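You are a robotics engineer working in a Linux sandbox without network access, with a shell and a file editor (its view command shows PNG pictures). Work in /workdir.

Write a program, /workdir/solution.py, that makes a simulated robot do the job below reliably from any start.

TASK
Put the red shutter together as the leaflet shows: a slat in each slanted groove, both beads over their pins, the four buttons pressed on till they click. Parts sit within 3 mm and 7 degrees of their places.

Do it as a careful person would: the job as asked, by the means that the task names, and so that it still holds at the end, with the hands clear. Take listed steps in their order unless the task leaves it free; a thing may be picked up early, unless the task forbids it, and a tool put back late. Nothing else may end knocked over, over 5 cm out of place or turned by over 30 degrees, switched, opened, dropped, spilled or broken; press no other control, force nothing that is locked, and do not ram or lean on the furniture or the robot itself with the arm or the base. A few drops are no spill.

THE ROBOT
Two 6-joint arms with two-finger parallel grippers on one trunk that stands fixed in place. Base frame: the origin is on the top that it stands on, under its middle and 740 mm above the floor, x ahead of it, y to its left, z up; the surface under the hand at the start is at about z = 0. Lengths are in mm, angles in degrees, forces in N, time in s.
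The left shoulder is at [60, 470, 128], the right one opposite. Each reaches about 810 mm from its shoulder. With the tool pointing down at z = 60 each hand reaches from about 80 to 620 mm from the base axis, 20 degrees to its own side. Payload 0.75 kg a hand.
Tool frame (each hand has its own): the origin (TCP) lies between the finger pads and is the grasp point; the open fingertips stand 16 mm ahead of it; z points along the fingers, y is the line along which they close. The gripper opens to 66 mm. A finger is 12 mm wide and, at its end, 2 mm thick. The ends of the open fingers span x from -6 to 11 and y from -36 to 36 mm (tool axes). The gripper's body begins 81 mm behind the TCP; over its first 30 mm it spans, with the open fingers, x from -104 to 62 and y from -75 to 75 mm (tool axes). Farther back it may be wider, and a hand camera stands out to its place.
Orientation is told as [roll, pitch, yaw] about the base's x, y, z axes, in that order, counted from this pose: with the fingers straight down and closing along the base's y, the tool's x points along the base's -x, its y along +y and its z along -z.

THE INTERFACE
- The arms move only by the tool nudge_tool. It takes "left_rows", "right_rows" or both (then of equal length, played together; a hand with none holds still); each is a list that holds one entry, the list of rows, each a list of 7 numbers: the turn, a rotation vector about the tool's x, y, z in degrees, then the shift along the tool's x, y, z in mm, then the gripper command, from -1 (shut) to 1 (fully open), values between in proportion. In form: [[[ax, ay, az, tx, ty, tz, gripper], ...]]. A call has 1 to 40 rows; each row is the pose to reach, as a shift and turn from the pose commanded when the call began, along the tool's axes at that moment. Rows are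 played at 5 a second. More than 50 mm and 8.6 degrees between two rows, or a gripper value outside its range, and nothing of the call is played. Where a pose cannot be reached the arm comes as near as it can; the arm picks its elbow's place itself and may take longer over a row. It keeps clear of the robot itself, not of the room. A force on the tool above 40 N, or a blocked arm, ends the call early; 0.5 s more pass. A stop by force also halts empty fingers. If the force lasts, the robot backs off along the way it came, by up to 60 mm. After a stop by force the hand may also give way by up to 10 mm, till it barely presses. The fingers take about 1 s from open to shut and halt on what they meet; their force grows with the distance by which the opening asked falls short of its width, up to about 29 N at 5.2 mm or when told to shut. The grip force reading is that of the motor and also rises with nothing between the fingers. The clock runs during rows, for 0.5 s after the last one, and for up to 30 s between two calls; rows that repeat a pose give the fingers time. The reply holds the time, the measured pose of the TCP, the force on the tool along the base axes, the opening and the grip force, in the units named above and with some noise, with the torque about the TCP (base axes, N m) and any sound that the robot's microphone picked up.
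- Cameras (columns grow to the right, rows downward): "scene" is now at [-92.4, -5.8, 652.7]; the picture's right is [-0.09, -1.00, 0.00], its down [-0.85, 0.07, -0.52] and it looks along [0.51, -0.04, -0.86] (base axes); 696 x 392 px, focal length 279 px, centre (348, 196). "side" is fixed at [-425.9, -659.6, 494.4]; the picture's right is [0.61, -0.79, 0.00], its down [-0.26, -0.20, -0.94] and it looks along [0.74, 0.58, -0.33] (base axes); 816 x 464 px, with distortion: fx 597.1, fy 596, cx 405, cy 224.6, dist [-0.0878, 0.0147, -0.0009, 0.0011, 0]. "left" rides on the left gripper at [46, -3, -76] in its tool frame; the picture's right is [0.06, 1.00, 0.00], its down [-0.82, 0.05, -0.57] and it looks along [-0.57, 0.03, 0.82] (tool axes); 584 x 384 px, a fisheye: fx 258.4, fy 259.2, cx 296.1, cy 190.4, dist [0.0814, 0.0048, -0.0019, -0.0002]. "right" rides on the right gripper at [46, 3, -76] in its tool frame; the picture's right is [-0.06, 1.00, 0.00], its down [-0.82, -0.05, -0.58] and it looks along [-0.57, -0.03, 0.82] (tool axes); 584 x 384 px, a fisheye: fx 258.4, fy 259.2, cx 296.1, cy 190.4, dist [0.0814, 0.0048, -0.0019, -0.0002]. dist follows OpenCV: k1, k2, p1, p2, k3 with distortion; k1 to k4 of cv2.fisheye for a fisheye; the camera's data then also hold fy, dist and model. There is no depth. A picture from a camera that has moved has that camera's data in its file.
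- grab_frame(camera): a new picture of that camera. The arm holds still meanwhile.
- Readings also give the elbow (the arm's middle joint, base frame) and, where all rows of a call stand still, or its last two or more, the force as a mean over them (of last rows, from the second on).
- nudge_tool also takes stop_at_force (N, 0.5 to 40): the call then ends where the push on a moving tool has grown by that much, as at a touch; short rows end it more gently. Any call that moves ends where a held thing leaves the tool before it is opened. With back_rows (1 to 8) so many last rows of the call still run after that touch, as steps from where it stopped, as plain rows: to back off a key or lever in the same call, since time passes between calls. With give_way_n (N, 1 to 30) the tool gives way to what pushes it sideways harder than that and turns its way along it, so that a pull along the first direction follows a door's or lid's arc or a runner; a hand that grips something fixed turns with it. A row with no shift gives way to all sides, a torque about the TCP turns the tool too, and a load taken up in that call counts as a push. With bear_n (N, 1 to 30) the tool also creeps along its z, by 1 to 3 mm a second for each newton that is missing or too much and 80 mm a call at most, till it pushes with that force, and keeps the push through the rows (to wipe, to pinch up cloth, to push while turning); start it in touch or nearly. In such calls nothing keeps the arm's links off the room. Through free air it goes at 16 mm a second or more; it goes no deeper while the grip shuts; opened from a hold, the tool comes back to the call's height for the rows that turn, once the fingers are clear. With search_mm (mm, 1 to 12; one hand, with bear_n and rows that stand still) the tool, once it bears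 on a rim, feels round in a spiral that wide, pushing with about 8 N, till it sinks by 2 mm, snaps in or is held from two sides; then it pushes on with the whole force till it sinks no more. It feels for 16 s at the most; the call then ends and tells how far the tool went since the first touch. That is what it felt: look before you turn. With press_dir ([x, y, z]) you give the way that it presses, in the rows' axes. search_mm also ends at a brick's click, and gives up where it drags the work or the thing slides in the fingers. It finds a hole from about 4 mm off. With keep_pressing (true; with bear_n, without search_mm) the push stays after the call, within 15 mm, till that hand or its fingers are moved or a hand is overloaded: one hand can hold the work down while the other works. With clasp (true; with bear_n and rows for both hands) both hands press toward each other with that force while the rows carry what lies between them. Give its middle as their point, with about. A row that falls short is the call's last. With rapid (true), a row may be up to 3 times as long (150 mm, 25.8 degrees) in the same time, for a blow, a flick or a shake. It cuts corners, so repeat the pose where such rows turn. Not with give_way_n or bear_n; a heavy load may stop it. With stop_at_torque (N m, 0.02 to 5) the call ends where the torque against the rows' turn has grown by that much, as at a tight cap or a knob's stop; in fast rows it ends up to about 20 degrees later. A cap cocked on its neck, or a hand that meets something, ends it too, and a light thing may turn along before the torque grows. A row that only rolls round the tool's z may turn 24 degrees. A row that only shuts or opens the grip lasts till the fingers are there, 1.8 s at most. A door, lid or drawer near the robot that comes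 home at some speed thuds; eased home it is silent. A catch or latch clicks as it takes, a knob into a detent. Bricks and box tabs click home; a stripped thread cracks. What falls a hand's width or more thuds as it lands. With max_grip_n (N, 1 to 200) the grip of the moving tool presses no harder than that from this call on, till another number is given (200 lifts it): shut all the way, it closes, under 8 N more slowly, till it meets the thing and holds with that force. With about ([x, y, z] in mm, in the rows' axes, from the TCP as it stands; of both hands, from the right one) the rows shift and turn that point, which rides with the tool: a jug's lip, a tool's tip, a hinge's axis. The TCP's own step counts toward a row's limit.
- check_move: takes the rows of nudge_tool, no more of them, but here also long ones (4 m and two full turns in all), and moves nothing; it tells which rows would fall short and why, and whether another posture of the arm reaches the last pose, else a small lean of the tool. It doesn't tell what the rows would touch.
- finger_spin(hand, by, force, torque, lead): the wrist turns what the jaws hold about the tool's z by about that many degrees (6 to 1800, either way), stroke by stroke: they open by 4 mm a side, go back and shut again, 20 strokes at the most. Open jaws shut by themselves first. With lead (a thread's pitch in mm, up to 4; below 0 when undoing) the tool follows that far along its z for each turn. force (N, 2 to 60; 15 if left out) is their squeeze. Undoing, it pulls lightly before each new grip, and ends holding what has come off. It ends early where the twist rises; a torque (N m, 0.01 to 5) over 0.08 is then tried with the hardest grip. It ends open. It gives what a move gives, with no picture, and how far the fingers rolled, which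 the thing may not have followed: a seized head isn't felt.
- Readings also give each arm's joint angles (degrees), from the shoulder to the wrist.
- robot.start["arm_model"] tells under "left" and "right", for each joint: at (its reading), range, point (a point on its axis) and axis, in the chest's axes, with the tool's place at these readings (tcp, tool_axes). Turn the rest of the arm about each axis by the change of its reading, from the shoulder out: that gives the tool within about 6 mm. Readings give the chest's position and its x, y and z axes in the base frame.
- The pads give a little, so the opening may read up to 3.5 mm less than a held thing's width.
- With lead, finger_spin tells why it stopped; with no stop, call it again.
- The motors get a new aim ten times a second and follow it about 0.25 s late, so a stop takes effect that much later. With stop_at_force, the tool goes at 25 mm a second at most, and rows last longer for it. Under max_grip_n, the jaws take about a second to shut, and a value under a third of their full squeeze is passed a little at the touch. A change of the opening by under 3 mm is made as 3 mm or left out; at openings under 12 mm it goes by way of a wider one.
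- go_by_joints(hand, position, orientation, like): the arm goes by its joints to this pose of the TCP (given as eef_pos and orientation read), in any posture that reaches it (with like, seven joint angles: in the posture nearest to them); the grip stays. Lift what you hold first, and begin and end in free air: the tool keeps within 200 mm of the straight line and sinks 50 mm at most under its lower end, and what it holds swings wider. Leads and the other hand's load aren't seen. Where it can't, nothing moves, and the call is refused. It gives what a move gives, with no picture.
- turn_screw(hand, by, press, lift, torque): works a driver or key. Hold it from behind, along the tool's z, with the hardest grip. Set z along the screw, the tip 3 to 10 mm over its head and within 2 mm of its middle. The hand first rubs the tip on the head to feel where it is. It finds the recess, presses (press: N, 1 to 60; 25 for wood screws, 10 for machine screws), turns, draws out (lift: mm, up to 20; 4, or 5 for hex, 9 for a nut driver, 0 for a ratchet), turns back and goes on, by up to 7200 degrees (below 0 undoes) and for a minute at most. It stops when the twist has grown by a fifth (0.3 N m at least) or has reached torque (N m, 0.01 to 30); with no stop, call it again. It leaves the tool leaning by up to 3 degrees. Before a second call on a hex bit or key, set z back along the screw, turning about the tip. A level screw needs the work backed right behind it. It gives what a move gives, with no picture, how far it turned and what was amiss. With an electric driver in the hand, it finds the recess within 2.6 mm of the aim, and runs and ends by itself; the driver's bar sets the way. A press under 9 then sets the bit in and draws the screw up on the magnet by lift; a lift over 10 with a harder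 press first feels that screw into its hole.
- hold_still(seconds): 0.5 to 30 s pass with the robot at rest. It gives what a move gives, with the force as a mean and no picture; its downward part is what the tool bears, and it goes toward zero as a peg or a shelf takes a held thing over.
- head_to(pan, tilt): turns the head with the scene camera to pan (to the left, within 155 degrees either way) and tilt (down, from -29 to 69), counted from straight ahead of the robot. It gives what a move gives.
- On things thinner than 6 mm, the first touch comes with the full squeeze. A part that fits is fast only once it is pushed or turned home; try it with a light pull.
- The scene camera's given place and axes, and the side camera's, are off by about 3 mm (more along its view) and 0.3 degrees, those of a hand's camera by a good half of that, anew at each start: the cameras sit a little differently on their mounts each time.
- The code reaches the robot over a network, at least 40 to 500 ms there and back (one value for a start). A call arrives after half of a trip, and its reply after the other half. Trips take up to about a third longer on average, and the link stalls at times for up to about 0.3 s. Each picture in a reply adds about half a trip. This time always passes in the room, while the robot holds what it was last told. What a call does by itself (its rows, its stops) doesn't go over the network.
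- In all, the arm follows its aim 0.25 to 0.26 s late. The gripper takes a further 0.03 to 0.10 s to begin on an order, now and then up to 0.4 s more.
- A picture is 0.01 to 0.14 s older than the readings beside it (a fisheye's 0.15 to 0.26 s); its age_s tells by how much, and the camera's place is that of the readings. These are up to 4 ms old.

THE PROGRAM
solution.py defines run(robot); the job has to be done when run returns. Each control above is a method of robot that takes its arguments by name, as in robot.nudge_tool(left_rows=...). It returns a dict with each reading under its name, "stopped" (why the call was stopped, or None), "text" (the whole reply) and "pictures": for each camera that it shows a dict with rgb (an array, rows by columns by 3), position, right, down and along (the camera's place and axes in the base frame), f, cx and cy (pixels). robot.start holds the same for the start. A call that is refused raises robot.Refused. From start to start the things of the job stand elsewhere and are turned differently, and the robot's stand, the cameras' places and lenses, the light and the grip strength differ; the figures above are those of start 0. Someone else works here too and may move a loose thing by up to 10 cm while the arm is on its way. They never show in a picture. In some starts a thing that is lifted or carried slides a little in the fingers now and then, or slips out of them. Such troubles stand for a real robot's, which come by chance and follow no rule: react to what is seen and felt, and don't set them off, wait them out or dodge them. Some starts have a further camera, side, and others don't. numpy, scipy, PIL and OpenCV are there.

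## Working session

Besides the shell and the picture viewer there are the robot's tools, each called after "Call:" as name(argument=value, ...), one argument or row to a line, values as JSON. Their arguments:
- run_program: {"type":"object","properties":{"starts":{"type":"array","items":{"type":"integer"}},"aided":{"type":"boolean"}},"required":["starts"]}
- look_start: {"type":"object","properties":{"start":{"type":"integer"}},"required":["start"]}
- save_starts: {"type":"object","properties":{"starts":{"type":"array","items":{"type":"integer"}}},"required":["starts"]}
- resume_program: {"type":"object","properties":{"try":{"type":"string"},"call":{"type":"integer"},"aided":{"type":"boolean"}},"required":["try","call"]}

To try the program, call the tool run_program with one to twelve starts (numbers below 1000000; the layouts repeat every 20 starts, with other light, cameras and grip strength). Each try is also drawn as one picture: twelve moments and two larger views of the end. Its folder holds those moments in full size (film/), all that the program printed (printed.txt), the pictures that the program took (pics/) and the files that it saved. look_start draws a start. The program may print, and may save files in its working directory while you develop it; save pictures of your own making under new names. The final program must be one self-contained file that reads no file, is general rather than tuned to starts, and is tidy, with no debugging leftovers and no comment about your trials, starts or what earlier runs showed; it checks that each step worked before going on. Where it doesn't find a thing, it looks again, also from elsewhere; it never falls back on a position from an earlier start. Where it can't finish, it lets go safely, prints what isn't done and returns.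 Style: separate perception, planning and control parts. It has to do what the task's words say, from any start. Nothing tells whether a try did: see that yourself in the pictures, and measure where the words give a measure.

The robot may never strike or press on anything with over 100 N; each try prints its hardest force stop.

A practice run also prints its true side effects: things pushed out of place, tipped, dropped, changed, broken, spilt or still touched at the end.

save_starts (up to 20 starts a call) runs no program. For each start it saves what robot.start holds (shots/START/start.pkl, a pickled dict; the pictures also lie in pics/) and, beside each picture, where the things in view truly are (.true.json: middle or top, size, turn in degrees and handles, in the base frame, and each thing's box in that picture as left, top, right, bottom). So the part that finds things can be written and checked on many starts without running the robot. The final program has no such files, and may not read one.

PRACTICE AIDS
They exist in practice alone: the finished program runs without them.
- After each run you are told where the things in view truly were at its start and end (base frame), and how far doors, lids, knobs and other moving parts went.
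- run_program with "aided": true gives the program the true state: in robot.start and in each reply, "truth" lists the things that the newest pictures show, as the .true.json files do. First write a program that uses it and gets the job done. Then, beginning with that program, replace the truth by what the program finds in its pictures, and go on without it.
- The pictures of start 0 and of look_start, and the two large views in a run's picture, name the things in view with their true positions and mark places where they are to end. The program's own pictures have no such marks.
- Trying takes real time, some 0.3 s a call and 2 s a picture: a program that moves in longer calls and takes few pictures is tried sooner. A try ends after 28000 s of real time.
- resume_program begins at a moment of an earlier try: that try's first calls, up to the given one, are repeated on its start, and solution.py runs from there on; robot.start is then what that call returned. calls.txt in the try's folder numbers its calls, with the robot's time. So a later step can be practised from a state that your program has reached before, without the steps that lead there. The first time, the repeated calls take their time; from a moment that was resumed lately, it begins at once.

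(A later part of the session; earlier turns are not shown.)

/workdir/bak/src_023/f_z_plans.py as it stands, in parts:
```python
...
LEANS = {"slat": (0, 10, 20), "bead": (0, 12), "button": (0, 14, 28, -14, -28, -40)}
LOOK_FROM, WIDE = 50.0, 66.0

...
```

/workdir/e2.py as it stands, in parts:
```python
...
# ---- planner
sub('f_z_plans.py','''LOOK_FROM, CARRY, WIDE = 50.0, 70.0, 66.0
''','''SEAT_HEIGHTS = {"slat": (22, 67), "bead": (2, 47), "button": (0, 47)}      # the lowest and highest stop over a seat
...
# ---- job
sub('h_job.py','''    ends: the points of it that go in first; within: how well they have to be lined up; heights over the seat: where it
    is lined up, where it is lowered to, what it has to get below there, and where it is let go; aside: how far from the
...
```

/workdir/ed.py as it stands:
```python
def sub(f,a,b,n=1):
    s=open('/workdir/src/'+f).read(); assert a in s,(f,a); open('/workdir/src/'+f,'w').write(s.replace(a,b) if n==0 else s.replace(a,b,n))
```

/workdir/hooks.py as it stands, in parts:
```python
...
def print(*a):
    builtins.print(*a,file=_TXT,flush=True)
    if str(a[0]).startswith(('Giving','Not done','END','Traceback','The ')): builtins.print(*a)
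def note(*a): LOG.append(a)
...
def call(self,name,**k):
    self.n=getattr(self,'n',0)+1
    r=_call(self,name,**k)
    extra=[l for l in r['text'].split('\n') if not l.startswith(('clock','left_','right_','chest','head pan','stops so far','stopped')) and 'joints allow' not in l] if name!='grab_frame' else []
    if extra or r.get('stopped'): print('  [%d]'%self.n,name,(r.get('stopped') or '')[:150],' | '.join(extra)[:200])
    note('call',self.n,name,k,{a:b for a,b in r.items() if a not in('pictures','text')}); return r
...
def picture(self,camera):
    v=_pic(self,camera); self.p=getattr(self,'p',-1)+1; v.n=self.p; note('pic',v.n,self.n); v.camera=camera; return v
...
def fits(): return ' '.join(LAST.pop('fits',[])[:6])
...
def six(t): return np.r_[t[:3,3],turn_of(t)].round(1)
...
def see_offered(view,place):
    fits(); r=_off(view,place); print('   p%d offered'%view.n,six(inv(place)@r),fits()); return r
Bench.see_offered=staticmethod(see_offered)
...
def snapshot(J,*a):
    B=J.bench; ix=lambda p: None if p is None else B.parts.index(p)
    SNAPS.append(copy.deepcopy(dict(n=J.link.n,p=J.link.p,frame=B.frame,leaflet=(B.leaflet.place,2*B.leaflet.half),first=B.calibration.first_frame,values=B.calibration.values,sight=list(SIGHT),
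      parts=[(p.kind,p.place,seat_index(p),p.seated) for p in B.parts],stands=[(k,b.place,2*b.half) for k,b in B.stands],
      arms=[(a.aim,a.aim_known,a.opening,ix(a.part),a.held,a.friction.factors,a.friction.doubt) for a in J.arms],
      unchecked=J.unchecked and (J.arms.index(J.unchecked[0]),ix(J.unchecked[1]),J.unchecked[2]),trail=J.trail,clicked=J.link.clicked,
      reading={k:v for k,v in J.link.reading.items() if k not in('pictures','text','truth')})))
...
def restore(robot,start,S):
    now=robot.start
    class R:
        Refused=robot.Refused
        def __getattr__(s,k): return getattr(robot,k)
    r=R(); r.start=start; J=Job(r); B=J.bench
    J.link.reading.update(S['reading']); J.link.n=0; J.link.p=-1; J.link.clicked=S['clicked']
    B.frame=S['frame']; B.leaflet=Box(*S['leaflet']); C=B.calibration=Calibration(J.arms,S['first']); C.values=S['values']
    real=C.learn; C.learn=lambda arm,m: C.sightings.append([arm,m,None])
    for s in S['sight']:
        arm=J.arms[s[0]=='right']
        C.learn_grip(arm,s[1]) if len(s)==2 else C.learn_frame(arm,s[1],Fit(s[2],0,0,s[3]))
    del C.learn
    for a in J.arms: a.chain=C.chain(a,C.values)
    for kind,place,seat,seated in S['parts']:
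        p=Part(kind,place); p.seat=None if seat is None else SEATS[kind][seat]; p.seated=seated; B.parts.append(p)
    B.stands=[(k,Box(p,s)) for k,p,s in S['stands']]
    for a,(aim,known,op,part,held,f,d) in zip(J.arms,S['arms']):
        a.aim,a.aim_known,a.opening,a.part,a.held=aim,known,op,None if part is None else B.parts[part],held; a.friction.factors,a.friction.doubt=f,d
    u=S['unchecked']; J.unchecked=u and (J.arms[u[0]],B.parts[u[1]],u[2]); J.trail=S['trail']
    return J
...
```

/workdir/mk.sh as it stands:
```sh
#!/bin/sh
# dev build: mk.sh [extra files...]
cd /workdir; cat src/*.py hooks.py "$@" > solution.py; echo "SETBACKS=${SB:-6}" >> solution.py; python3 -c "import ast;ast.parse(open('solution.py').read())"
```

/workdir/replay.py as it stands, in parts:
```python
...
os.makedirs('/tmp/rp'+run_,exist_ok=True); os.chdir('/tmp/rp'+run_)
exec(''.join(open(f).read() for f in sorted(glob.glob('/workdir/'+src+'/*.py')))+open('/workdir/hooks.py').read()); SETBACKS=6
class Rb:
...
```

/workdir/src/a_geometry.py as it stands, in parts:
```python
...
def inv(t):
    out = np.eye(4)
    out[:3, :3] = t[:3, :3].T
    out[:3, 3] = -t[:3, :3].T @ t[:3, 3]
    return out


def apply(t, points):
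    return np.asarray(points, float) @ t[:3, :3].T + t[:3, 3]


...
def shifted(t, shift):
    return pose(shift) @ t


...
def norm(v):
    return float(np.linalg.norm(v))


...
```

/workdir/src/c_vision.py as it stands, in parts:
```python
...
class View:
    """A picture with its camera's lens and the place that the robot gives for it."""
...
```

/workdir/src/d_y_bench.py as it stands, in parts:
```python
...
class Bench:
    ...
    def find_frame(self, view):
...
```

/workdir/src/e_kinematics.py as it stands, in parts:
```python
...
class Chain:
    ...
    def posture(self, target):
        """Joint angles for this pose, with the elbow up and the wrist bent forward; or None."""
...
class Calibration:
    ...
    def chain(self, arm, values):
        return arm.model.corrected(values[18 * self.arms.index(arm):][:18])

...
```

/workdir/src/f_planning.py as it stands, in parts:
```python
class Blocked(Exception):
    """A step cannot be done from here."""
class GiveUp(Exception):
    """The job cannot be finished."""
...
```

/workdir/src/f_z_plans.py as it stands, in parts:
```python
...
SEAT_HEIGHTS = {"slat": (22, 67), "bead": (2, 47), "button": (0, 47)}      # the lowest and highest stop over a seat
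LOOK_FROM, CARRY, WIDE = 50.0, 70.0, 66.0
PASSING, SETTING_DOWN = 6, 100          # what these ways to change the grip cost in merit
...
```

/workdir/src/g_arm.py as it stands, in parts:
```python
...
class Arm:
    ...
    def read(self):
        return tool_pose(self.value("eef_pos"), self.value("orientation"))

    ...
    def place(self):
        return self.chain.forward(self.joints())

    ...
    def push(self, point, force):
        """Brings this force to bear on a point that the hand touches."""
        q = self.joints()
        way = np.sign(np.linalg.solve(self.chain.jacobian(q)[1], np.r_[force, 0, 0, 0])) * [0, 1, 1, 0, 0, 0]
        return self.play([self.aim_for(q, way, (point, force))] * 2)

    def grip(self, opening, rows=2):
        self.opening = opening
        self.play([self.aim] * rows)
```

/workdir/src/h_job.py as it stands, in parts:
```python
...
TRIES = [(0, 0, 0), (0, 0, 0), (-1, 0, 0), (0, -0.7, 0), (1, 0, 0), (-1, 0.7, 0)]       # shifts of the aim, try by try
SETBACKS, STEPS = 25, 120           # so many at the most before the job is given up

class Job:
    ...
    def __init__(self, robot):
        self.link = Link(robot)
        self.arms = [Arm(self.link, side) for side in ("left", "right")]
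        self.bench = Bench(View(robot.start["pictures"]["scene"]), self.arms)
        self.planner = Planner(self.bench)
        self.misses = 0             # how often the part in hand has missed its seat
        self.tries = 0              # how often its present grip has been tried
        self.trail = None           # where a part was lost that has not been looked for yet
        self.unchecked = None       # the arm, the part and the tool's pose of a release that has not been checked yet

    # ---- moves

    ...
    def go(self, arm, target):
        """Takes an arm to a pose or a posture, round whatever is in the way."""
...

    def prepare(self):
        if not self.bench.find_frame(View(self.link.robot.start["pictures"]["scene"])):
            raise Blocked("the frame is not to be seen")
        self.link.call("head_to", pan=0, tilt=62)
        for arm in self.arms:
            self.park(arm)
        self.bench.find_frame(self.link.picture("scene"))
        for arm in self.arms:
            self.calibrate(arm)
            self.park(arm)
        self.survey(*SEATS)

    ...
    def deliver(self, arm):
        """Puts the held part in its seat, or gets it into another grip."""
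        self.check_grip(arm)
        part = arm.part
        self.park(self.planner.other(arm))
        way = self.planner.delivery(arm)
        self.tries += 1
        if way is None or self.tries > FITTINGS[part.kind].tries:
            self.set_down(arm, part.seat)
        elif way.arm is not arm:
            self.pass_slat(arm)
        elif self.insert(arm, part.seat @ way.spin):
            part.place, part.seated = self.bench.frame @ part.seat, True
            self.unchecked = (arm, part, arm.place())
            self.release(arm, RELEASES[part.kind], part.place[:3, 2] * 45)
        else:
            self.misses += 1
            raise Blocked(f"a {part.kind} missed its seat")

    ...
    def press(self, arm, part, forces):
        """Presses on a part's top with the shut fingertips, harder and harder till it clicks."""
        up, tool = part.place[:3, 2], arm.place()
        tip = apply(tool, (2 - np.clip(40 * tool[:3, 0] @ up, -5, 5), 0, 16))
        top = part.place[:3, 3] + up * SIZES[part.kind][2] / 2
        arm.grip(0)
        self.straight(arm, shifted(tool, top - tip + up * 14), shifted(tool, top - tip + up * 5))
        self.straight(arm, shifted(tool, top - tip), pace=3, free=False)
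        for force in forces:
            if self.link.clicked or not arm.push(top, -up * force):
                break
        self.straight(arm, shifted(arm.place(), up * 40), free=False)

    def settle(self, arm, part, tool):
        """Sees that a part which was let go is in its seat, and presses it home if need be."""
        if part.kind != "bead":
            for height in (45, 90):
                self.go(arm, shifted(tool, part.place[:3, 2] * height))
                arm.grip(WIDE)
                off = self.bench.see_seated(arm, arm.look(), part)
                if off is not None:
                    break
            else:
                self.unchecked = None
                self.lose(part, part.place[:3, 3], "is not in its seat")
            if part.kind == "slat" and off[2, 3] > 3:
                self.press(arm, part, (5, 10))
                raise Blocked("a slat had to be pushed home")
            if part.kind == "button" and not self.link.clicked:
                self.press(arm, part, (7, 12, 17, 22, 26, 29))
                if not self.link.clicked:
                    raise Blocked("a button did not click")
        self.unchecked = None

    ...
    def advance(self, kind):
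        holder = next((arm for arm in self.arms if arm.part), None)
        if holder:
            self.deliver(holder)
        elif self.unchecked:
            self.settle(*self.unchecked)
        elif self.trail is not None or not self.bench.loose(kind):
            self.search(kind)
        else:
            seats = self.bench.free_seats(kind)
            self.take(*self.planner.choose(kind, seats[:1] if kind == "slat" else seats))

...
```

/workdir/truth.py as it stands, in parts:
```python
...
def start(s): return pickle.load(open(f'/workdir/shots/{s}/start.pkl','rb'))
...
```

```bash
cd /workdir && cat > e3.py <<'E'
from ed import sub
sub('f_z_plans.py','LOOK_FROM, CARRY, WIDE = 50.0, 70.0, 66.0','LOOK_FROM, WIDE = 50.0, 66.0')
sub('h_job.py','''SETBACKS, STEPS''','''PRESSES = [(0, 0, 0), (0.2, 0, 0), (-0.2, 0, 0), (0, 0.2, 0), (0, -0.2, 0), (0, 0, 0)]      # sideways shares of a push
SETBACKS, STEPS''')
sub('h_job.py','''        self.tries = 0              # how often its present grip has been tried
''','''        self.tries = 0              # how often it has been tried in its present grip, or checked since it was let go
''')
sub('h_job.py','''            self.unchecked = (arm, part, arm.place())
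''','''            self.unchecked, self.tries = (arm, part, arm.place()), 0
''')
sub('h_job.py','''        for force in forces:
            if self.link.clicked or not arm.push(top, -up * force):
                break
''','''        touch, aside = apply(inv(arm.place()), top), PRESSES[(self.tries - 1) % len(PRESSES)]
        for force in forces:
            slid = norm(np.cross(apply(arm.place(), touch) - top, up))
            if self.link.clicked or slid > 4 or not arm.push(top, force * (aside - up)):
                break
''')
sub('h_job.py','''        if part.kind != "bead":
            for height in (45, 90):
                self.go(arm, shifted(tool, part.place[:3, 2] * height))
                arm.grip(WIDE)
''','''        self.tries += 1
        if self.tries > len(PRESSES):
            self.doubts.append(part)
        elif part.kind != "bead":
            for height in (45, 90, 25):
                if arm.chain.posture(shifted(tool, part.place[:3, 2] * height)) is None:
                    continue
                self.go(arm, shifted(tool, part.place[:3, 2] * height))
                arm.grip(WIDE)
''')
sub('h_job.py','''has not been checked yet
''','''has not been checked yet
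        self.doubts = []            # parts that could not be brought home
''')
sub('h_job.py','''        if self.unchecked:
            print(f"Not done: the last {self.unchecked[1].kind} is not known to be home.")
''','''        for part in self.doubts + ([self.unchecked[1]] if self.unchecked else []):
            print(f"Not done: a {part.kind} is not known to be home.")
''')
sub('h_job.py','''        if not self.bench.find_frame(View(self.link.robot.start["pictures"]["scene"])):
            raise Blocked("the frame is not to be seen")
        self.link.call("head_to", pan=0, tilt=62)
''','''        view, gazes = View(self.link.robot.start["pictures"]["scene"]), [(0, 62), (20, 52), (-20, 52), (0, 45)]
        while not self.bench.find_frame(view):
            if not gazes:
                raise GiveUp("the frame is not to be seen")
            self.gaze(*gazes.pop(0))
            view = self.link.picture("scene")
        self.gaze(0, 62)
''')
sub('h_job.py','''    def prepare(self):''','''    def gaze(self, pan, tilt):
        self.link.call("head_to", pan=pan, tilt=tilt)

    def prepare(self):''')
E
python3 e3.py && python3 - <<'E'
s=open('/workdir/hooks.py').read()
s=s.replace("print('   p%d offered'%view.n,six(inv(place)@r),fits())","print('   p%d offered'%view.n,'NOFIT' if r is None else six(inv(place)@r),fits())")
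s=s.replace("unchecked=J.unchecked and","tries=J.tries,misses=J.misses,unchecked=J.unchecked and").replace("J.trail=S['trail']","J.trail=S['trail']; J.tries=S.get('tries',0); J.misses=S.get('misses',0)")
s=s.replace("if str(a[0]).startswith(('Giving','Not done','END','Traceback','The ')): builtins.print(*a)","if str(a[0]).startswith(('Giving','Not done','Traceback','The ','Setback')): builtins.print(*a)")
open('/workdir/hooks.py','w').write(s)
E
sed -n '/def settle/,/self.unchecked = None$/p' src/h_job.py; SB=12 ./mk.sh
```

```text
    def settle(self, arm, part, tool):
        """Sees that a part which was let go is in its seat, and presses it home if need be."""
        self.tries += 1
        if self.tries > len(PRESSES):
            self.doubts.append(part)
        elif part.kind != "bead":
            for height in (45, 90, 25):
                if arm.chain.posture(shifted(tool, part.place[:3, 2] * height)) is None:
                    continue
                self.go(arm, shifted(tool, part.place[:3, 2] * height))
                arm.grip(WIDE)
                off = self.bench.see_seated(arm, arm.look(), part)
                if off is not None:
                    break
            else:
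                self.unchecked = None
```

Call:
run_program(
  starts=[25,33,36,37,38,21,23,24,27,28,29,22],
)

```text
start 25: the program ran to its end; ended at 868 s after 338 calls; force stops 0; side effects: none; picture: runs/024_start25/film.png
truly, at the start (base frame, mm): shutter slat middle [270.0, 324.0, 24.0], turned -90.0 degrees; shutter slat middle [261.0, 291.0, 24.0], turned -90.0 degrees; shutter slat middle [253.0, 259.0, 24.0], turned -90.0 degrees; shutter slat middle [244.0, 226.0, 24.0], turned -90.0 degrees; shutter slat middle [236.0, 193.0, 24.0], turned -90.0 degrees; shutter slat middle [270.0, -382.0, 24.0], turned -90.0 degrees; shutter slat middle [279.0, -415.0, 24.0], turned -90.0 degrees; shutter slat middle [288.0, -448.0, 24.0], turned -90.0 degrees; shutter slat middle [297.0, -481.0, 24.0], turned -90.0 degrees; cover bead middle [91.0, -102.0, 17.0], turned -89.0 degrees; cover bead middle [140.0, -101.0, 17.0], turned -89.0 degrees; wooden button middle [-38.0, -97.0, 8.0], turned -52.0 degrees; wooden button middle [117.0, 274.0, 8.0], turned -34.0 degrees; wooden button middle [248.0, -316.0, 8.0], turned 166.0 degrees; wooden button middle [117.0, -369.0, 8.0], turned -14.0 degrees; red shutter frame middle [290.0, -80.0, 40.0], turned -90.0 degrees
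truly, at the end (base frame, mm): shutter slat middle [291.0, -88.0, 32.0], turned -90.0 degrees; shutter slat middle [458.0, -120.0, 18.0], turned -179.0 degrees; shutter slat middle [252.0, 256.0, 24.0], turned 70.0 degrees; shutter slat middle [244.0, 223.0, 24.0], turned 70.0 degrees; shutter slat middle [236.0, 189.0, 24.0], turned 70.0 degrees; shutter slat middle [219.0, -349.0, 7.0], turned -92.0 degrees; shutter slat middle [290.0, -154.0, 32.0], turned 90.0 degrees; shutter slat middle [290.0, -187.0, 32.0], turned 90.0 degrees; shutter slat middle [290.0, -121.0, 32.0], turned 90.0 degrees; cover bead middle [91.0, -102.0, 17.0], turned -89.0 degrees; cover bead middle [140.0, -101.0, 17.0], turned -89.0 degrees; wooden button middle [-38.0, -97.0, 8.0], turned -52.0 degrees; wooden button middle [117.0, 274.0, 8.0], turned -34.0 degrees; wooden button middle [248.0, -316.0, 8.0], turned 166.0 degrees; wooden button middle [117.0, -369.0, 8.0], turned -14.0 degrees; slat comb middle [283.0, -431.0, 9.0], turned -75.0 degrees
Setback: a slat is not where it was.
Setback: a slat is not in the fingers.
Setback: a slat is not in its seat.
Setback: a slat missed its seat.
Setback: a slat missed its seat.
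Setback: a slat missed its seat.
Setback: a slat missed its seat.
Setback: a slat is not in the fingers.
Setback: a slat missed its seat.
Setback: a slat missed its seat.
Setback: a slat missed its seat.
Setback: a slat missed its seat.
Setback: a slat missed its seat.
Giving up: too much went wrong.
Not done: 6 of 9 slats are not in place.
Not done: 2 of 2 beads are not in place.
Not done: 4 of 4 buttons are not in place.

start 33: the program ran to its end; ended at 1263 s after 525 calls; force stops 0; side effects: none; picture: runs/024_start33/film.png
truly, at the start (base frame, mm): shutter slat middle [316.0, 356.0, 24.0], turned -90.0 degrees; shutter slat middle [314.0, 322.0, 24.0], turned -90.0 degrees; shutter slat middle [312.0, 288.0, 24.0], turned -90.0 degrees; shutter slat middle [310.0, 254.0, 24.0], turned -90.0 degrees; shutter slat middle [308.0, 220.0, 24.0], turned -90.0 degrees; shutter slat middle [466.0, -321.0, 24.0], turned -90.0 degrees; shutter slat middle [463.0, -355.0, 24.0], turned -90.0 degrees; shutter slat middle [461.0, -388.0, 24.0], turned -90.0 degrees; shutter slat middle [458.0, -422.0, 24.0], turned -90.0 degrees; cover bead middle [187.0, -88.0, 17.0], turned -97.0 degrees; cover bead middle [236.0, -94.0, 17.0], turned -97.0 degrees; wooden button middle [186.0, 282.0, 8.0], turned 161.0 degrees; wooden button middle [291.0, 452.0, 8.0], turned -151.0 degrees; wooden button middle [253.0, -312.0, 8.0], turned -169.0 degrees; wooden button middle [115.0, -365.0, 8.0], turned 146.0 degrees; red shutter frame middle [390.0, -30.0, 40.0], turned -90.0 degrees
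truly, at the end (base frame, mm): shutter slat middle [390.0, -6.0, 32.0], turned -90.0 degrees; shutter slat middle [390.0, 27.0, 32.0], turned -90.0 degrees; shutter slat middle [389.0, 60.0, 32.0], turned -90.0 degrees; shutter slat middle [390.0, 92.0, 32.0], turned -90.0 degrees; shutter slat middle [390.0, 125.0, 32.0], turned -90.0 degrees; shutter slat middle [390.0, -39.0, 32.0], turned 90.0 degrees; shutter slat middle [391.0, -73.0, 32.0], turned 90.0 degrees; shutter slat middle [390.0, -105.0, 32.0], turned 90.0 degrees; shutter slat middle [389.0, -138.0, 32.0], turned 90.0 degrees; cover bead middle [304.0, -30.0, 56.0], turned -90.0 degrees; cover bead middle [476.0, -30.0, 56.0], turned -90.0 degrees; wooden button middle [304.0, 100.0, 68.0], turned 158.0 degrees; wooden button middle [476.0, 100.0, 68.0], turned 163.0 degrees; wooden button middle [476.0, -160.0, 68.0], turned -165.0 degrees; wooden button middle [224.0, -79.0, 11.0], turned 161.0 degrees; slat comb middle [312.0, 291.0, 9.0], turned -94.0 degrees
Setback: a slat is not in the fingers.
Setback: a slat missed its seat.
Setback: a slat missed its seat.
Setback: a button did not click.
Setback: a button missed its seat.
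Setback: a button is not where it was.
Setback: a button is not where it was.
Setback: a button is not where it was.
Setback: a button is not where it was.
Setback: a button is not where it was.
Setback: a button is not where it was.
Setback: a button is not where it was.
Giving up: a button is not to be found.
Not done: 1 of 4 buttons are not in place.

start 36: the program ran to its end; ended at 878 s after 397 calls; force stops 0; side effects: none; picture: runs/024_start36/film.png
truly, at the start (base frame, mm): shutter slat middle [451.0, 407.0, 24.0], turned -90.0 degrees; shutter slat middle [450.0, 374.0, 24.0], turned -90.0 degrees; shutter slat middle [450.0, 340.0, 24.0], turned -90.0 degrees; shutter slat middle [449.0, 306.0, 24.0], turned -90.0 degrees; shutter slat middle [449.0, 272.0, 24.0], turned -90.0 degrees; shutter slat middle [356.0, -237.0, 24.0], turned -90.0 degrees; shutter slat middle [353.0, -271.0, 24.0], turned -90.0 degrees; shutter slat middle [351.0, -305.0, 24.0], turned -90.0 degrees; shutter slat middle [348.0, -339.0, 24.0], turned -90.0 degrees; cover bead middle [156.0, -26.0, 17.0], turned -85.0 degrees; cover bead middle [205.0, -22.0, 17.0], turned -85.0 degrees; wooden button middle [140.0, 206.0, 8.0], turned -92.0 degrees; wooden button middle [264.0, 454.0, 8.0], turned -168.0 degrees; wooden button middle [460.0, -400.0, 8.0], turned -31.0 degrees; wooden button middle [125.0, -303.0, 8.0], turned 171.0 degrees; red shutter frame middle [390.0, 20.0, 40.0], turned -90.0 degrees
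truly, at the end (base frame, mm): shutter slat middle [390.0, 45.0, 32.0], turned -90.0 degrees; shutter slat middle [391.0, 177.0, 32.0], turned 90.0 degrees; shutter slat middle [391.0, 77.0, 32.0], turned -90.0 degrees; shutter slat middle [391.0, 111.0, 32.0], turned -90.0 degrees; shutter slat middle [391.0, 144.0, 32.0], turned 90.0 degrees; shutter slat middle [390.0, 12.0, 32.0], turned 90.0 degrees; shutter slat middle [390.0, -21.0, 32.0], turned 90.0 degrees; shutter slat middle [390.0, -54.0, 32.0], turned 90.0 degrees; shutter slat middle [390.0, -87.0, 32.0], turned 90.0 degrees; cover bead middle [477.0, 21.0, 56.0], turned -90.0 degrees; cover bead middle [304.0, 21.0, 56.0], turned -90.0 degrees; wooden button middle [305.0, 151.0, 68.0], turned -76.0 degrees; wooden button middle [477.0, 151.0, 68.0], turned -170.0 degrees; wooden button middle [305.0, -109.0, 68.0], turned 30.0 degrees; wooden button middle [477.0, -109.0, 68.0], turned 151.0 degrees; slat comb middle [352.0, -289.0, 9.0], turned -94.0 degrees
Setback: a slat is not where it was.
Setback: a bead missed its seat.

start 37: the program ran to its end; ended at 1084 s after 482 calls; force stops 0; side effects: none; picture: runs/024_start37/film.png
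truly, at the start (base frame, mm): shutter slat middle [464.0, 342.0, 24.0], turned 0.0 degrees; shutter slat middle [470.0, 308.0, 24.0], turned 0.0 degrees; shutter slat middle [476.0, 275.0, 24.0], turned 0.0 degrees; shutter slat middle [482.0, 242.0, 24.0], turned 0.0 degrees; shutter slat middle [489.0, 208.0, 24.0], turned 0.0 degrees; shutter slat middle [465.0, -379.0, 24.0], turned 0.0 degrees; shutter slat middle [446.0, -407.0, 24.0], turned 0.0 degrees; shutter slat middle [426.0, -435.0, 24.0], turned 0.0 degrees; shutter slat middle [407.0, -463.0, 24.0], turned 0.0 degrees; cover bead middle [169.0, -106.0, 17.0], turned -91.0 degrees; cover bead middle [218.0, -107.0, 17.0], turned -91.0 degrees; wooden button middle [249.0, 100.0, 8.0], turned -165.0 degrees; wooden button middle [283.0, 404.0, 8.0], turned 144.0 degrees; wooden button middle [192.0, -313.0, 8.0], turned -161.0 degrees; wooden button middle [247.0, -401.0, 8.0], turned 91.0 degrees; red shutter frame middle [390.0, -80.0, 40.0], turned -90.0 degrees
truly, at the end (base frame, mm): shutter slat middle [390.0, -56.0, 32.0], turned -90.0 degrees; shutter slat middle [391.0, -23.0, 32.0], turned -90.0 degrees; shutter slat middle [391.0, 10.0, 32.0], turned -90.0 degrees; shutter slat middle [390.0, 43.0, 32.0], turned -90.0 degrees; shutter slat middle [391.0, 76.0, 32.0], turned -90.0 degrees; shutter slat middle [391.0, -89.0, 32.0], turned 90.0 degrees; shutter slat middle [391.0, -155.0, 32.0], turned 90.0 degrees; shutter slat middle [391.0, -122.0, 32.0], turned 90.0 degrees; shutter slat middle [391.0, -188.0, 32.0], turned 90.0 degrees; cover bead middle [477.0, -79.0, 56.0], turned -90.0 degrees; cover bead middle [304.0, -80.0, 56.0], turned -90.0 degrees; wooden button middle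 [401.0, 92.0, 28.0], turned -68.0 degrees; wooden button middle [305.0, 51.0, 68.0], turned 101.0 degrees; wooden button middle [477.0, -209.0, 68.0], turned -161.0 degrees; wooden button middle [305.0, -209.0, 68.0], turned 109.0 degrees; slat comb middle [436.0, -420.0, 9.0], turned -125.0 degrees
Setback: a button is not in its seat.
Setback: a button missed its seat.
Setback: a button missed its seat.
Giving up: a button is not to be found.
Not done: 1 of 4 buttons are not in place.

start 38: the program ran to its end; ended at 1033 s after 426 calls; force stops 0; side effects: none; picture: runs/024_start38/film.png
truly, at the start (base frame, mm): shutter slat middle [381.0, 301.0, 24.0], turned -90.0 degrees; shutter slat middle [375.0, 268.0, 24.0], turned -90.0 degrees; shutter slat middle [370.0, 234.0, 24.0], turned -90.0 degrees; shutter slat middle [364.0, 201.0, 24.0], turned -90.0 degrees; shutter slat middle [358.0, 167.0, 24.0], turned -90.0 degrees; shutter slat middle [490.0, -355.0, 24.0], turned -90.0 degrees; shutter slat middle [492.0, -389.0, 24.0], turned -90.0 degrees; shutter slat middle [494.0, -423.0, 24.0], turned -90.0 degrees; shutter slat middle [496.0, -457.0, 24.0], turned -90.0 degrees; cover bead middle [205.0, -110.0, 17.0], turned -92.0 degrees; cover bead middle [254.0, -111.0, 17.0], turned -92.0 degrees; wooden button middle [152.0, 160.0, 8.0], turned -87.0 degrees; wooden button middle [191.0, 388.0, 8.0], turned 74.0 degrees; wooden button middle [291.0, -430.0, 8.0], turned -86.0 degrees; wooden button middle [247.0, -470.0, 8.0], turned 137.0 degrees; red shutter frame middle [390.0, -80.0, 40.0], turned -90.0 degrees
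truly, at the end (base frame, mm): shutter slat middle [390.0, -56.0, 32.0], turned -90.0 degrees; shutter slat middle [390.0, -23.0, 32.0], turned -90.0 degrees; shutter slat middle [390.0, 10.0, 32.0], turned -90.0 degrees; shutter slat middle [390.0, 43.0, 32.0], turned -90.0 degrees; shutter slat middle [390.0, 76.0, 32.0], turned -90.0 degrees; shutter slat middle [390.0, -89.0, 32.0], turned 90.0 degrees; shutter slat middle [391.0, -122.0, 32.0], turned 90.0 degrees; shutter slat middle [390.0, -155.0, 32.0], turned 90.0 degrees; shutter slat middle [390.0, -188.0, 32.0], turned 90.0 degrees; cover bead middle [304.0, -80.0, 56.0], turned -90.0 degrees; cover bead middle [476.0, -80.0, 56.0], turned -90.0 degrees; wooden button middle [304.0, 50.0, 68.0], turned -67.0 degrees; wooden button middle [476.0, 50.0, 68.0], turned 72.0 degrees; wooden button middle [304.0, -210.0, 68.0], turned -39.0 degrees; wooden button middle [476.0, -210.0, 68.0], turned 178.0 degrees; slat comb middle [492.0, -405.0, 9.0], turned -87.0 degrees
Setback: a button missed its seat.
Setback: a button missed its seat.

start 21: the program ran to its end; ended at 971 s after 426 calls; force stops 0; side effects: none; picture: runs/024_start21/film.png
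truly, at the start (base frame, mm): shutter slat middle [350.0, 309.0, 24.0], turned -90.0 degrees; shutter slat middle [361.0, 277.0, 24.0], turned -90.0 degrees; shutter slat middle [372.0, 245.0, 24.0], turned -90.0 degrees; shutter slat middle [383.0, 213.0, 24.0], turned -90.0 degrees; shutter slat middle [395.0, 181.0, 24.0], turned -90.0 degrees; shutter slat middle [334.0, -348.0, 24.0], turned -90.0 degrees; shutter slat middle [330.0, -382.0, 24.0], turned -90.0 degrees; shutter slat middle [327.0, -416.0, 24.0], turned -90.0 degrees; shutter slat middle [324.0, -450.0, 24.0], turned -90.0 degrees; cover bead middle [204.0, -100.0, 17.0], turned -92.0 degrees; cover bead middle [253.0, -101.0, 17.0], turned -92.0 degrees; wooden button middle [188.0, 369.0, 8.0], turned 33.0 degrees; wooden button middle [98.0, -47.0, 8.0], turned -123.0 degrees; wooden button middle [71.0, -303.0, 8.0], turned 179.0 degrees; wooden button middle [191.0, -504.0, 8.0], turned -10.0 degrees; red shutter frame middle [390.0, -80.0, 40.0], turned -90.0 degrees
truly, at the end (base frame, mm): shutter slat middle [391.0, -55.0, 32.0], turned -90.0 degrees; shutter slat middle [392.0, -23.0, 32.0], turned -90.0 degrees; shutter slat middle [391.0, 11.0, 32.0], turned -90.0 degrees; shutter slat middle [391.0, 76.0, 32.0], turned -90.0 degrees; shutter slat middle [391.0, 43.0, 32.0], turned -90.0 degrees; shutter slat middle [391.0, -122.0, 32.0], turned 90.0 degrees; shutter slat middle [391.0, -89.0, 32.0], turned 90.0 degrees; shutter slat middle [391.0, -154.0, 32.0], turned 90.0 degrees; shutter slat middle [391.0, -187.0, 32.0], turned 90.0 degrees; cover bead middle [304.0, -80.0, 56.0], turned -90.0 degrees; cover bead middle [477.0, -79.0, 56.0], turned -90.0 degrees; wooden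 button middle [477.0, 51.0, 68.0], turned -164.0 degrees; wooden button middle [305.0, 51.0, 68.0], turned -126.0 degrees; wooden button middle [477.0, -209.0, 68.0], turned 118.0 degrees; wooden button middle [305.0, -209.0, 68.0], turned 51.0 degrees; slat comb middle [329.0, -399.0, 9.0], turned -96.0 degrees
Setback: a slat is not in the fingers.
Setback: a slat missed its seat.
Setback: a button was not gripped.

start 23: the program ran to its end; ended at 880 s after 398 calls; force stops 0; side effects: none; picture: runs/024_start23/film.png
truly, at the start (base frame, mm): shutter slat middle [363.0, 351.0, 24.0], turned -90.0 degrees; shutter slat middle [373.0, 318.0, 24.0], turned -90.0 degrees; shutter slat middle [383.0, 285.0, 24.0], turned -90.0 degrees; shutter slat middle [392.0, 253.0, 24.0], turned -90.0 degrees; shutter slat middle [402.0, 220.0, 24.0], turned -90.0 degrees; shutter slat middle [379.0, -362.0, 24.0], turned -90.0 degrees; shutter slat middle [364.0, -393.0, 24.0], turned -90.0 degrees; shutter slat middle [348.0, -423.0, 24.0], turned -90.0 degrees; shutter slat middle [333.0, -453.0, 24.0], turned -90.0 degrees; cover bead middle [179.0, -95.0, 17.0], turned -92.0 degrees; cover bead middle [228.0, -97.0, 17.0], turned -92.0 degrees; wooden button middle [185.0, 156.0, 8.0], turned 116.0 degrees; wooden button middle [121.0, 32.0, 8.0], turned 6.0 degrees; wooden button middle [183.0, -450.0, 8.0], turned 130.0 degrees; wooden button middle [115.0, -169.0, 8.0], turned -137.0 degrees; red shutter frame middle [390.0, -80.0, 40.0], turned -90.0 degrees
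truly, at the end (base frame, mm): shutter slat middle [390.0, -56.0, 32.0], turned -90.0 degrees; shutter slat middle [391.0, -23.0, 32.0], turned -90.0 degrees; shutter slat middle [390.0, 10.0, 32.0], turned -90.0 degrees; shutter slat middle [390.0, 42.0, 32.0], turned -90.0 degrees; shutter slat middle [390.0, 76.0, 32.0], turned -90.0 degrees; shutter slat middle [390.0, -89.0, 32.0], turned 90.0 degrees; shutter slat middle [390.0, -122.0, 32.0], turned 90.0 degrees; shutter slat middle [390.0, -155.0, 32.0], turned 90.0 degrees; shutter slat middle [391.0, -188.0, 32.0], turned 90.0 degrees; cover bead middle [476.0, -80.0, 56.0], turned -90.0 degrees; cover bead middle [304.0, -80.0, 56.0], turned -90.0 degrees; wooden button middle [304.0, 50.0, 68.0], turned 114.0 degrees; wooden button middle [476.0, 50.0, 68.0], turned 45.0 degrees; wooden button middle [304.0, -210.0, 68.0], turned 168.0 degrees; wooden button middle [476.0, -210.0, 68.0], turned -176.0 degrees; slat comb middle [357.0, -407.0, 9.0], turned -118.0 degrees

start 24: the program ran to its end; ended at 997 s after 406 calls; force stops 0; side effects: none; picture: runs/024_start24/film.png
truly, at the start (base frame, mm): shutter slat middle [457.0, 327.0, 24.0], turned 0.0 degrees; shutter slat middle [451.0, 294.0, 24.0], turned 0.0 degrees; shutter slat middle [444.0, 260.0, 24.0], turned 0.0 degrees; shutter slat middle [438.0, 227.0, 24.0], turned 0.0 degrees; shutter slat middle [432.0, 194.0, 24.0], turned 0.0 degrees; shutter slat middle [446.0, -349.0, 24.0], turned -90.0 degrees; shutter slat middle [446.0, -383.0, 24.0], turned -90.0 degrees; shutter slat middle [446.0, -417.0, 24.0], turned -90.0 degrees; shutter slat middle [446.0, -451.0, 24.0], turned -90.0 degrees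; cover bead middle [198.0, -80.0, 17.0], turned -90.0 degrees; cover bead middle [248.0, -80.0, 17.0], turned -90.0 degrees; wooden button middle [115.0, 49.0, 8.0], turned -111.0 degrees; wooden button middle [159.0, -32.0, 8.0], turned -88.0 degrees; wooden button middle [249.0, -345.0, 8.0], turned 58.0 degrees; wooden button middle [317.0, -383.0, 8.0], turned 171.0 degrees; red shutter frame middle [390.0, -80.0, 40.0], turned -90.0 degrees
truly, at the end (base frame, mm): shutter slat middle [391.0, -56.0, 32.0], turned -90.0 degrees; shutter slat middle [390.0, -22.0, 32.0], turned -90.0 degrees; shutter slat middle [390.0, 11.0, 32.0], turned -90.0 degrees; shutter slat middle [391.0, 44.0, 32.0], turned -90.0 degrees; shutter slat middle [391.0, 77.0, 32.0], turned -90.0 degrees; shutter slat middle [391.0, -88.0, 32.0], turned 90.0 degrees; shutter slat middle [391.0, -121.0, 32.0], turned 90.0 degrees; shutter slat middle [391.0, -154.0, 32.0], turned 90.0 degrees; shutter slat middle [391.0, -187.0, 32.0], turned 90.0 degrees; cover bead middle [477.0, -80.0, 56.0], turned -90.0 degrees; cover bead middle [304.0, -78.0, 56.0], turned -90.0 degrees; wooden button middle [477.0, 51.0, 68.0], turned -54.0 degrees; wooden button middle [305.0, 51.0, 68.0], turned -81.0 degrees; wooden button middle [305.0, -209.0, 68.0], turned 61.0 degrees; wooden button middle [477.0, -209.0, 68.0], turned -167.0 degrees; slat comb middle [446.0, -399.0, 9.0], turned -90.0 degrees
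Setback: a slat is not where it was.
Setback: a slat had to be pushed home.

start 27: the program ran to its end; ended at 1077 s after 461 calls; force stops 0; side effects: none; picture: runs/024_start27/film.png
truly, at the start (base frame, mm): shutter slat middle [382.0, 409.0, 24.0], turned -90.0 degrees; shutter slat middle [375.0, 376.0, 24.0], turned -90.0 degrees; shutter slat middle [369.0, 342.0, 24.0], turned -90.0 degrees; shutter slat middle [362.0, 309.0, 24.0], turned -90.0 degrees; shutter slat middle [356.0, 276.0, 24.0], turned -90.0 degrees; shutter slat middle [410.0, -338.0, 24.0], turned 0.0 degrees; shutter slat middle [395.0, -368.0, 24.0], turned 0.0 degrees; shutter slat middle [380.0, -399.0, 24.0], turned 0.0 degrees; shutter slat middle [365.0, -430.0, 24.0], turned 0.0 degrees; cover bead middle [151.0, 5.0, 17.0], turned -93.0 degrees; cover bead middle [200.0, 2.0, 17.0], turned -93.0 degrees; wooden button middle [71.0, 45.0, 8.0], turned 9.0 degrees; wooden button middle [190.0, 406.0, 8.0], turned 55.0 degrees; wooden button middle [213.0, -283.0, 8.0], turned -90.0 degrees; wooden button middle [61.0, -284.0, 8.0], turned -151.0 degrees; red shutter frame middle [340.0, -30.0, 40.0], turned -90.0 degrees
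truly, at the end (base frame, mm): shutter slat middle [340.0, -6.0, 32.0], turned -90.0 degrees; shutter slat middle [340.0, 27.0, 32.0], turned -90.0 degrees; shutter slat middle [340.0, 60.0, 32.0], turned -90.0 degrees; shutter slat middle [340.0, 93.0, 32.0], turned -90.0 degrees; shutter slat middle [340.0, 126.0, 32.0], turned 90.0 degrees; shutter slat middle [340.0, -39.0, 32.0], turned 90.0 degrees; shutter slat middle [340.0, -72.0, 32.0], turned 90.0 degrees; shutter slat middle [340.0, -105.0, 32.0], turned 90.0 degrees; shutter slat middle [340.0, -138.0, 32.0], turned 90.0 degrees; cover bead middle [253.0, -31.0, 56.0], turned -90.0 degrees; cover bead middle [426.0, -30.0, 56.0], turned -90.0 degrees; wooden button middle [254.0, 100.0, 68.0], turned -110.0 degrees; wooden button middle [426.0, 100.0, 68.0], turned -45.0 degrees; wooden button middle [426.0, -160.0, 68.0], turned -118.0 degrees; wooden button middle [254.0, -160.0, 68.0], turned 171.0 degrees; slat comb middle [387.0, -384.0, 9.0], turned -116.0 degrees
Setback: a slat is not where it was.
Setback: a button missed its seat.
Setback: a button missed its seat.
Setback: a button is not where it was.
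Setback: a button is not where it was.
Setback: a button is not where it was.
Setback: a button is not where it was.

start 28: the program ran to its end; ended at 936 s after 400 calls; force stops 0; side effects: none; picture: runs/024_start28/film.png
truly, at the start (base frame, mm): shutter slat middle [365.0, 456.0, 24.0], turned 0.0 degrees; shutter slat middle [352.0, 425.0, 24.0], turned 0.0 degrees; shutter slat middle [340.0, 393.0, 24.0], turned 0.0 degrees; shutter slat middle [327.0, 362.0, 24.0], turned 0.0 degrees; shutter slat middle [315.0, 330.0, 24.0], turned 0.0 degrees; shutter slat middle [428.0, -268.0, 24.0], turned -90.0 degrees; shutter slat middle [439.0, -300.0, 24.0], turned -90.0 degrees; shutter slat middle [450.0, -332.0, 24.0], turned -90.0 degrees; shutter slat middle [461.0, -364.0, 24.0], turned -90.0 degrees; cover bead middle [202.0, -100.0, 17.0], turned -88.0 degrees; cover bead middle [251.0, -98.0, 17.0], turned -88.0 degrees; wooden button middle [130.0, 303.0, 8.0], turned 20.0 degrees; wooden button middle [267.0, 252.0, 8.0], turned 12.0 degrees; wooden button middle [257.0, 178.0, 8.0], turned -23.0 degrees; wooden button middle [153.0, -317.0, 8.0], turned -65.0 degrees; red shutter frame middle [390.0, 20.0, 40.0], turned -90.0 degrees
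truly, at the end (base frame, mm): shutter slat middle [390.0, 176.0, 32.0], turned 90.0 degrees; shutter slat middle [390.0, 143.0, 32.0], turned 90.0 degrees; shutter slat middle [390.0, 110.0, 32.0], turned -90.0 degrees; shutter slat middle [390.0, 44.0, 32.0], turned -90.0 degrees; shutter slat middle [390.0, 77.0, 32.0], turned -90.0 degrees; shutter slat middle [390.0, -22.0, 32.0], turned 90.0 degrees; shutter slat middle [390.0, -55.0, 32.0], turned 90.0 degrees; shutter slat middle [389.0, -88.0, 32.0], turned 90.0 degrees; shutter slat middle [390.0, 11.0, 32.0], turned 90.0 degrees; cover bead middle [476.0, 20.0, 56.0], turned -90.0 degrees; cover bead middle [304.0, 20.0, 56.0], turned -90.0 degrees; wooden button middle [304.0, 151.0, 68.0], turned 17.0 degrees; wooden button middle [476.0, 150.0, 68.0], turned 4.0 degrees; wooden button middle [304.0, -109.0, 68.0], turned -89.0 degrees; wooden button middle [476.0, -110.0, 68.0], turned -82.0 degrees; slat comb middle [339.0, 393.0, 9.0], turned -111.0 degrees
Setback: a slat is not in the fingers.
Setback: a slat missed its seat.
Setback: a button is not where it was.

start 29: the program ran to its end; ended at 1473 s after 403 calls; force stops 0; side effects: none; picture: runs/024_start29/film.png
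truly, at the start (base frame, mm): shutter slat middle [372.0, 379.0, 24.0], turned 0.0 degrees; shutter slat middle [375.0, 345.0, 24.0], turned 0.0 degrees; shutter slat middle [378.0, 312.0, 24.0], turned 0.0 degrees; shutter slat middle [382.0, 278.0, 24.0], turned 0.0 degrees; shutter slat middle [385.0, 244.0, 24.0], turned 0.0 degrees; shutter slat middle [425.0, -316.0, 24.0], turned 0.0 degrees; shutter slat middle [441.0, -345.0, 24.0], turned 0.0 degrees; shutter slat middle [458.0, -375.0, 24.0], turned 0.0 degrees; shutter slat middle [474.0, -405.0, 24.0], turned 0.0 degrees; cover bead middle [156.0, -66.0, 17.0], turned -91.0 degrees; cover bead middle [205.0, -66.0, 17.0], turned -91.0 degrees; wooden button middle [83.0, 126.0, 8.0], turned 13.0 degrees; wooden button middle [221.0, 281.0, 8.0], turned 124.0 degrees; wooden button middle [73.0, -91.0, 8.0], turned -157.0 degrees; wooden button middle [248.0, -359.0, 8.0], turned 60.0 degrees; slat comb middle [378.0, 312.0, 9.0], turned -84.0 degrees
truly, at the end (base frame, mm): shutter slat middle [298.0, -274.0, 4.0], turned 100.0 degrees; shutter slat middle [375.0, 345.0, 24.0], turned -81.0 degrees; shutter slat middle [309.0, -335.0, 7.0], turned -70.0 degrees; shutter slat middle [313.0, -308.0, 9.0], turned -80.0 degrees; shutter slat middle [308.0, -287.0, 15.0], turned 90.0 degrees; shutter slat middle [339.0, -137.0, 32.0], turned 90.0 degrees; shutter slat middle [340.0, -105.0, 32.0], turned 90.0 degrees; shutter slat middle [459.0, -379.0, 24.0], turned 96.0 degrees; shutter slat middle [476.0, -408.0, 24.0], turned 96.0 degrees; cover bead middle [156.0, -66.0, 17.0], turned -91.0 degrees; cover bead middle [205.0, -66.0, 17.0], turned -91.0 degrees; wooden button middle [83.0,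 126.0, 8.0], turned 13.0 degrees; wooden button middle [221.0, 281.0, 8.0], turned 124.0 degrees; wooden button middle [73.0, -91.0, 8.0], turned -157.0 degrees; wooden button middle [255.0, -391.0, 8.0], turned 60.0 degrees; slat comb middle [378.0, 312.0, 9.0], turned -84.0 degrees
Setback: a slat is not where it was.
Setback: a slat is not where it was.
Setback: a slat missed its seat.
Setback: a slat missed its seat.
Setback: a slat is not where it was.
Setback: a slat missed its seat.
Setback: a slat missed its seat.
Setback: a slat is not where it was.
Setback: a slat is not where it was.
Setback: a slat missed its seat.
Setback: a slat missed its seat.
Setback: a slat is not where it was.
Setback: a slat missed its seat.
Giving up: too much went wrong.
Not done: 7 of 9 slats are not in place.
Not done: 2 of 2 beads are not in place.
Not done: 4 of 4 buttons are not in place.

start 22: the program ran to its end; ended at 898 s after 416 calls; force stops 0; side effects: none; picture: runs/024_start22/film.png
truly, at the start (base frame, mm): shutter slat middle [339.0, 373.0, 24.0], turned -90.0 degrees; shutter slat middle [335.0, 339.0, 24.0], turned -90.0 degrees; shutter slat middle [330.0, 305.0, 24.0], turned -90.0 degrees; shutter slat middle [326.0, 272.0, 24.0], turned -90.0 degrees; shutter slat middle [322.0, 238.0, 24.0], turned -90.0 degrees; shutter slat middle [240.0, -283.0, 24.0], turned -90.0 degrees; shutter slat middle [243.0, -317.0, 24.0], turned -90.0 degrees; shutter slat middle [246.0, -351.0, 24.0], turned -90.0 degrees; shutter slat middle [248.0, -385.0, 24.0], turned -90.0 degrees; cover bead middle [121.0, -34.0, 17.0], turned -81.0 degrees; cover bead middle [169.0, -26.0, 17.0], turned -81.0 degrees; wooden button middle [349.0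, 457.0, 8.0], turned -69.0 degrees; wooden button middle [123.0, 290.0, 8.0], turned -115.0 degrees; wooden button middle [213.0, -436.0, 8.0], turned 131.0 degrees; wooden button middle [17.0, -168.0, 8.0], turned 37.0 degrees; red shutter frame middle [340.0, -30.0, 40.0], turned -90.0 degrees
truly, at the end (base frame, mm): shutter slat middle [340.0, -6.0, 32.0], turned -90.0 degrees; shutter slat middle [340.0, 27.0, 32.0], turned -90.0 degrees; shutter slat middle [340.0, 60.0, 32.0], turned -90.0 degrees; shutter slat middle [340.0, 93.0, 32.0], turned -90.0 degrees; shutter slat middle [340.0, 126.0, 32.0], turned 90.0 degrees; shutter slat middle [340.0, -39.0, 32.0], turned 90.0 degrees; shutter slat middle [341.0, -72.0, 32.0], turned 90.0 degrees; shutter slat middle [341.0, -105.0, 32.0], turned 90.0 degrees; shutter slat middle [340.0, -138.0, 32.0], turned 90.0 degrees; cover bead middle [254.0, -30.0, 56.0], turned -90.0 degrees; cover bead middle [426.0, -29.0, 56.0], turned -90.0 degrees; wooden button middle [426.0, 100.0, 68.0], turned -100.0 degrees; wooden button middle [254.0, 100.0, 68.0], turned -124.0 degrees; wooden button middle [254.0, -160.0, 68.0], turned -170.0 degrees; wooden button middle [426.0, -160.0, 68.0], turned -24.0 degrees; slat comb middle [244.0, -333.0, 9.0], turned -85.0 degrees
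Setback: a slat missed its seat.
Setback: a button missed its seat.
```

```bash
cd /workdir; head -62 runs/024_start29/log.txt | cut -c1-150 | tail -55
```

```text
c50 p19 look slat [166. 574.  24.] lacking 1
c52 p20 look slat [-78. 578.  24.] lacking 1
c54 p21 look slat [-136.  588.   24.] lacking 1
c57 p22 look slat [ 166. -574.   24.] lacking 1
c59 p23 look bead [199. -66.  16.] lacking 0
c62 p24 look button [220. 284.   8.] lacking 3
c65 p25 look button [ 70. -92.   8.] lacking 1
c67 p26 look button [ 246. -360.    8.] lacking 1
c70 p27 look button [140. 210.   8.] lacking 1
c70 p27 TAKE slat [ 421. -315.   25.] -> [   0. -108.   32.] right 0 t=287
   p29 held d [ 0.1  0.2 -0.2  0.  -0.1 -0.1] 59/0.81 
   above [-0.2  0.8 46.7  0.2  0.   0.2] right
   p30 stage [ 0.3  0.7 32.2  0.   0.2  0.2] F [-0.7, -1.3, 2.4] d [ 0.  -0.1 -0.3  0.1  0.3 -0. ] 60/0.82 
   p31 stage [-0.3  0.7 21.3  0.2  0.4  0.2] F [-0.2, -0.6, 3.0] d [-0.2 -0.1  0.1 -0.   0.2  0. ] 60/0.86 
   last [-0.3  0.7 21.3  0.2  0.4  0.2] F [-0.2, -0.6, 3.0]
   p32 seated [ 0.   0.1 -1.6  1.1  0.1  0.1] 492/0.98 43/0.74
c89 p32 TAKE slat [ 409. -369.   24.] -> [  0. -76.  32.] right 0 t=324
Setback: a slat is not where it was.
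c93 p34 look slat [ 409. -369.    0.] lacking 1
c97 p36 look slat [-136. -350.   24.] lacking 1
c99 p37 look slat [-137. -581.   24.] lacking 1
c101 p38 look slat [ 469. -407.   24.] lacking 1
c103 p39 look slat [ 531. -315.   24.] lacking 1
c106 p40 look slat [-138.  321.   24.] lacking 1
c108 p41 look slat [166. 574.  24.] lacking 1
c110 p42 look slat [-78. 578.  24.] lacking 1
c112 p43 look slat [-134.  586.   24.] lacking 1
c112 p43 TAKE slat [ 437. -346.   24.] -> [  0. -76.  32.] right 0 t=450
   p45 held d [ 0.5  0.   0.1  0.   0.3 -0.2] 64/0.82 
   above [ 0.2 -0.4 47.1  0.2 -0.2 -0.1] right
   p46 stage [-0.3  0.2 30.7  0.1  0.   0.1] F [-4.8, -4.7, 1.6] d [ 0.   0.  -0.   0.  -0.   0.1] 64/0.85 
   p47 stage [-0.3  0.3 21.5  0.1 -0.   0.2] F [-4.2, -4.8, 0.4] d [-0. -0. -0.  0. -0.  0.] 65/0.90 
   last [-0.3  0.3 21.5  0.1 -0.   0.2] F [-4.2, -4.8, 0.4]
   p48 seated [-0.7 -0.2  0.4  0.1  0.1 -0.1] 464/0.96 76/0.92
c129 p48 TAKE slat [ 453. -376.   24.] -> [  0. -43.  32.] right 0 t=490
Setback: a slat is not where it was.
c133 p50 look slat [ 453. -376.    0.] lacking 2
c137 p52 look slat [ 454. -374.   24.] lacking 2
c139 p53 look slat [-136. -350.   24.] lacking 2
c141 p54 look slat [-137. -581.   24.] lacking 2
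c144 p55 look slat [-138.  321.   24.] lacking 2
c146 p56 look slat [166. 574.  24.] lacking 2
c148 p57 look slat [-78. 578.  24.] lacking 2
c151 p58 look slat [ 522. -320.   24.] lacking 2
c154 p59 look slat [-136.  586.   24.] lacking 2
c154 p59 TAKE slat [369. 378.  24.] -> [  0. -43.  32.] left 0 t=616
c159 p60  PASS
   p61 held d [ 0.1  0.  -0.1  0.  -0.2 -0.2] 61/0.89 
   p62 offered [ 0.2 -0.9 -2.1 -0.5 -0.5 -0.1] 77/0.93
   p63 held d [0. 0. 0. 0. 0. 0.] 53/0.67 54/0.68 NOFIT
   above [-0.4  0.9 47.2  0.   0.1  0.1] right
   p64 stage [ 1.2 -0.  31.1 -0.  -0.2 -0.1] F [-4.3, -4.7, 0.1] d [0. 0. 0. 0. 0. 0.] 57/0.67 56/0.66 NOFIT
   MISS
Setback: a slat missed its seat.
   p65 held d [0. 0. 0. 0. 0. 0.] 51/0.65 50/0.65 NOFIT
```

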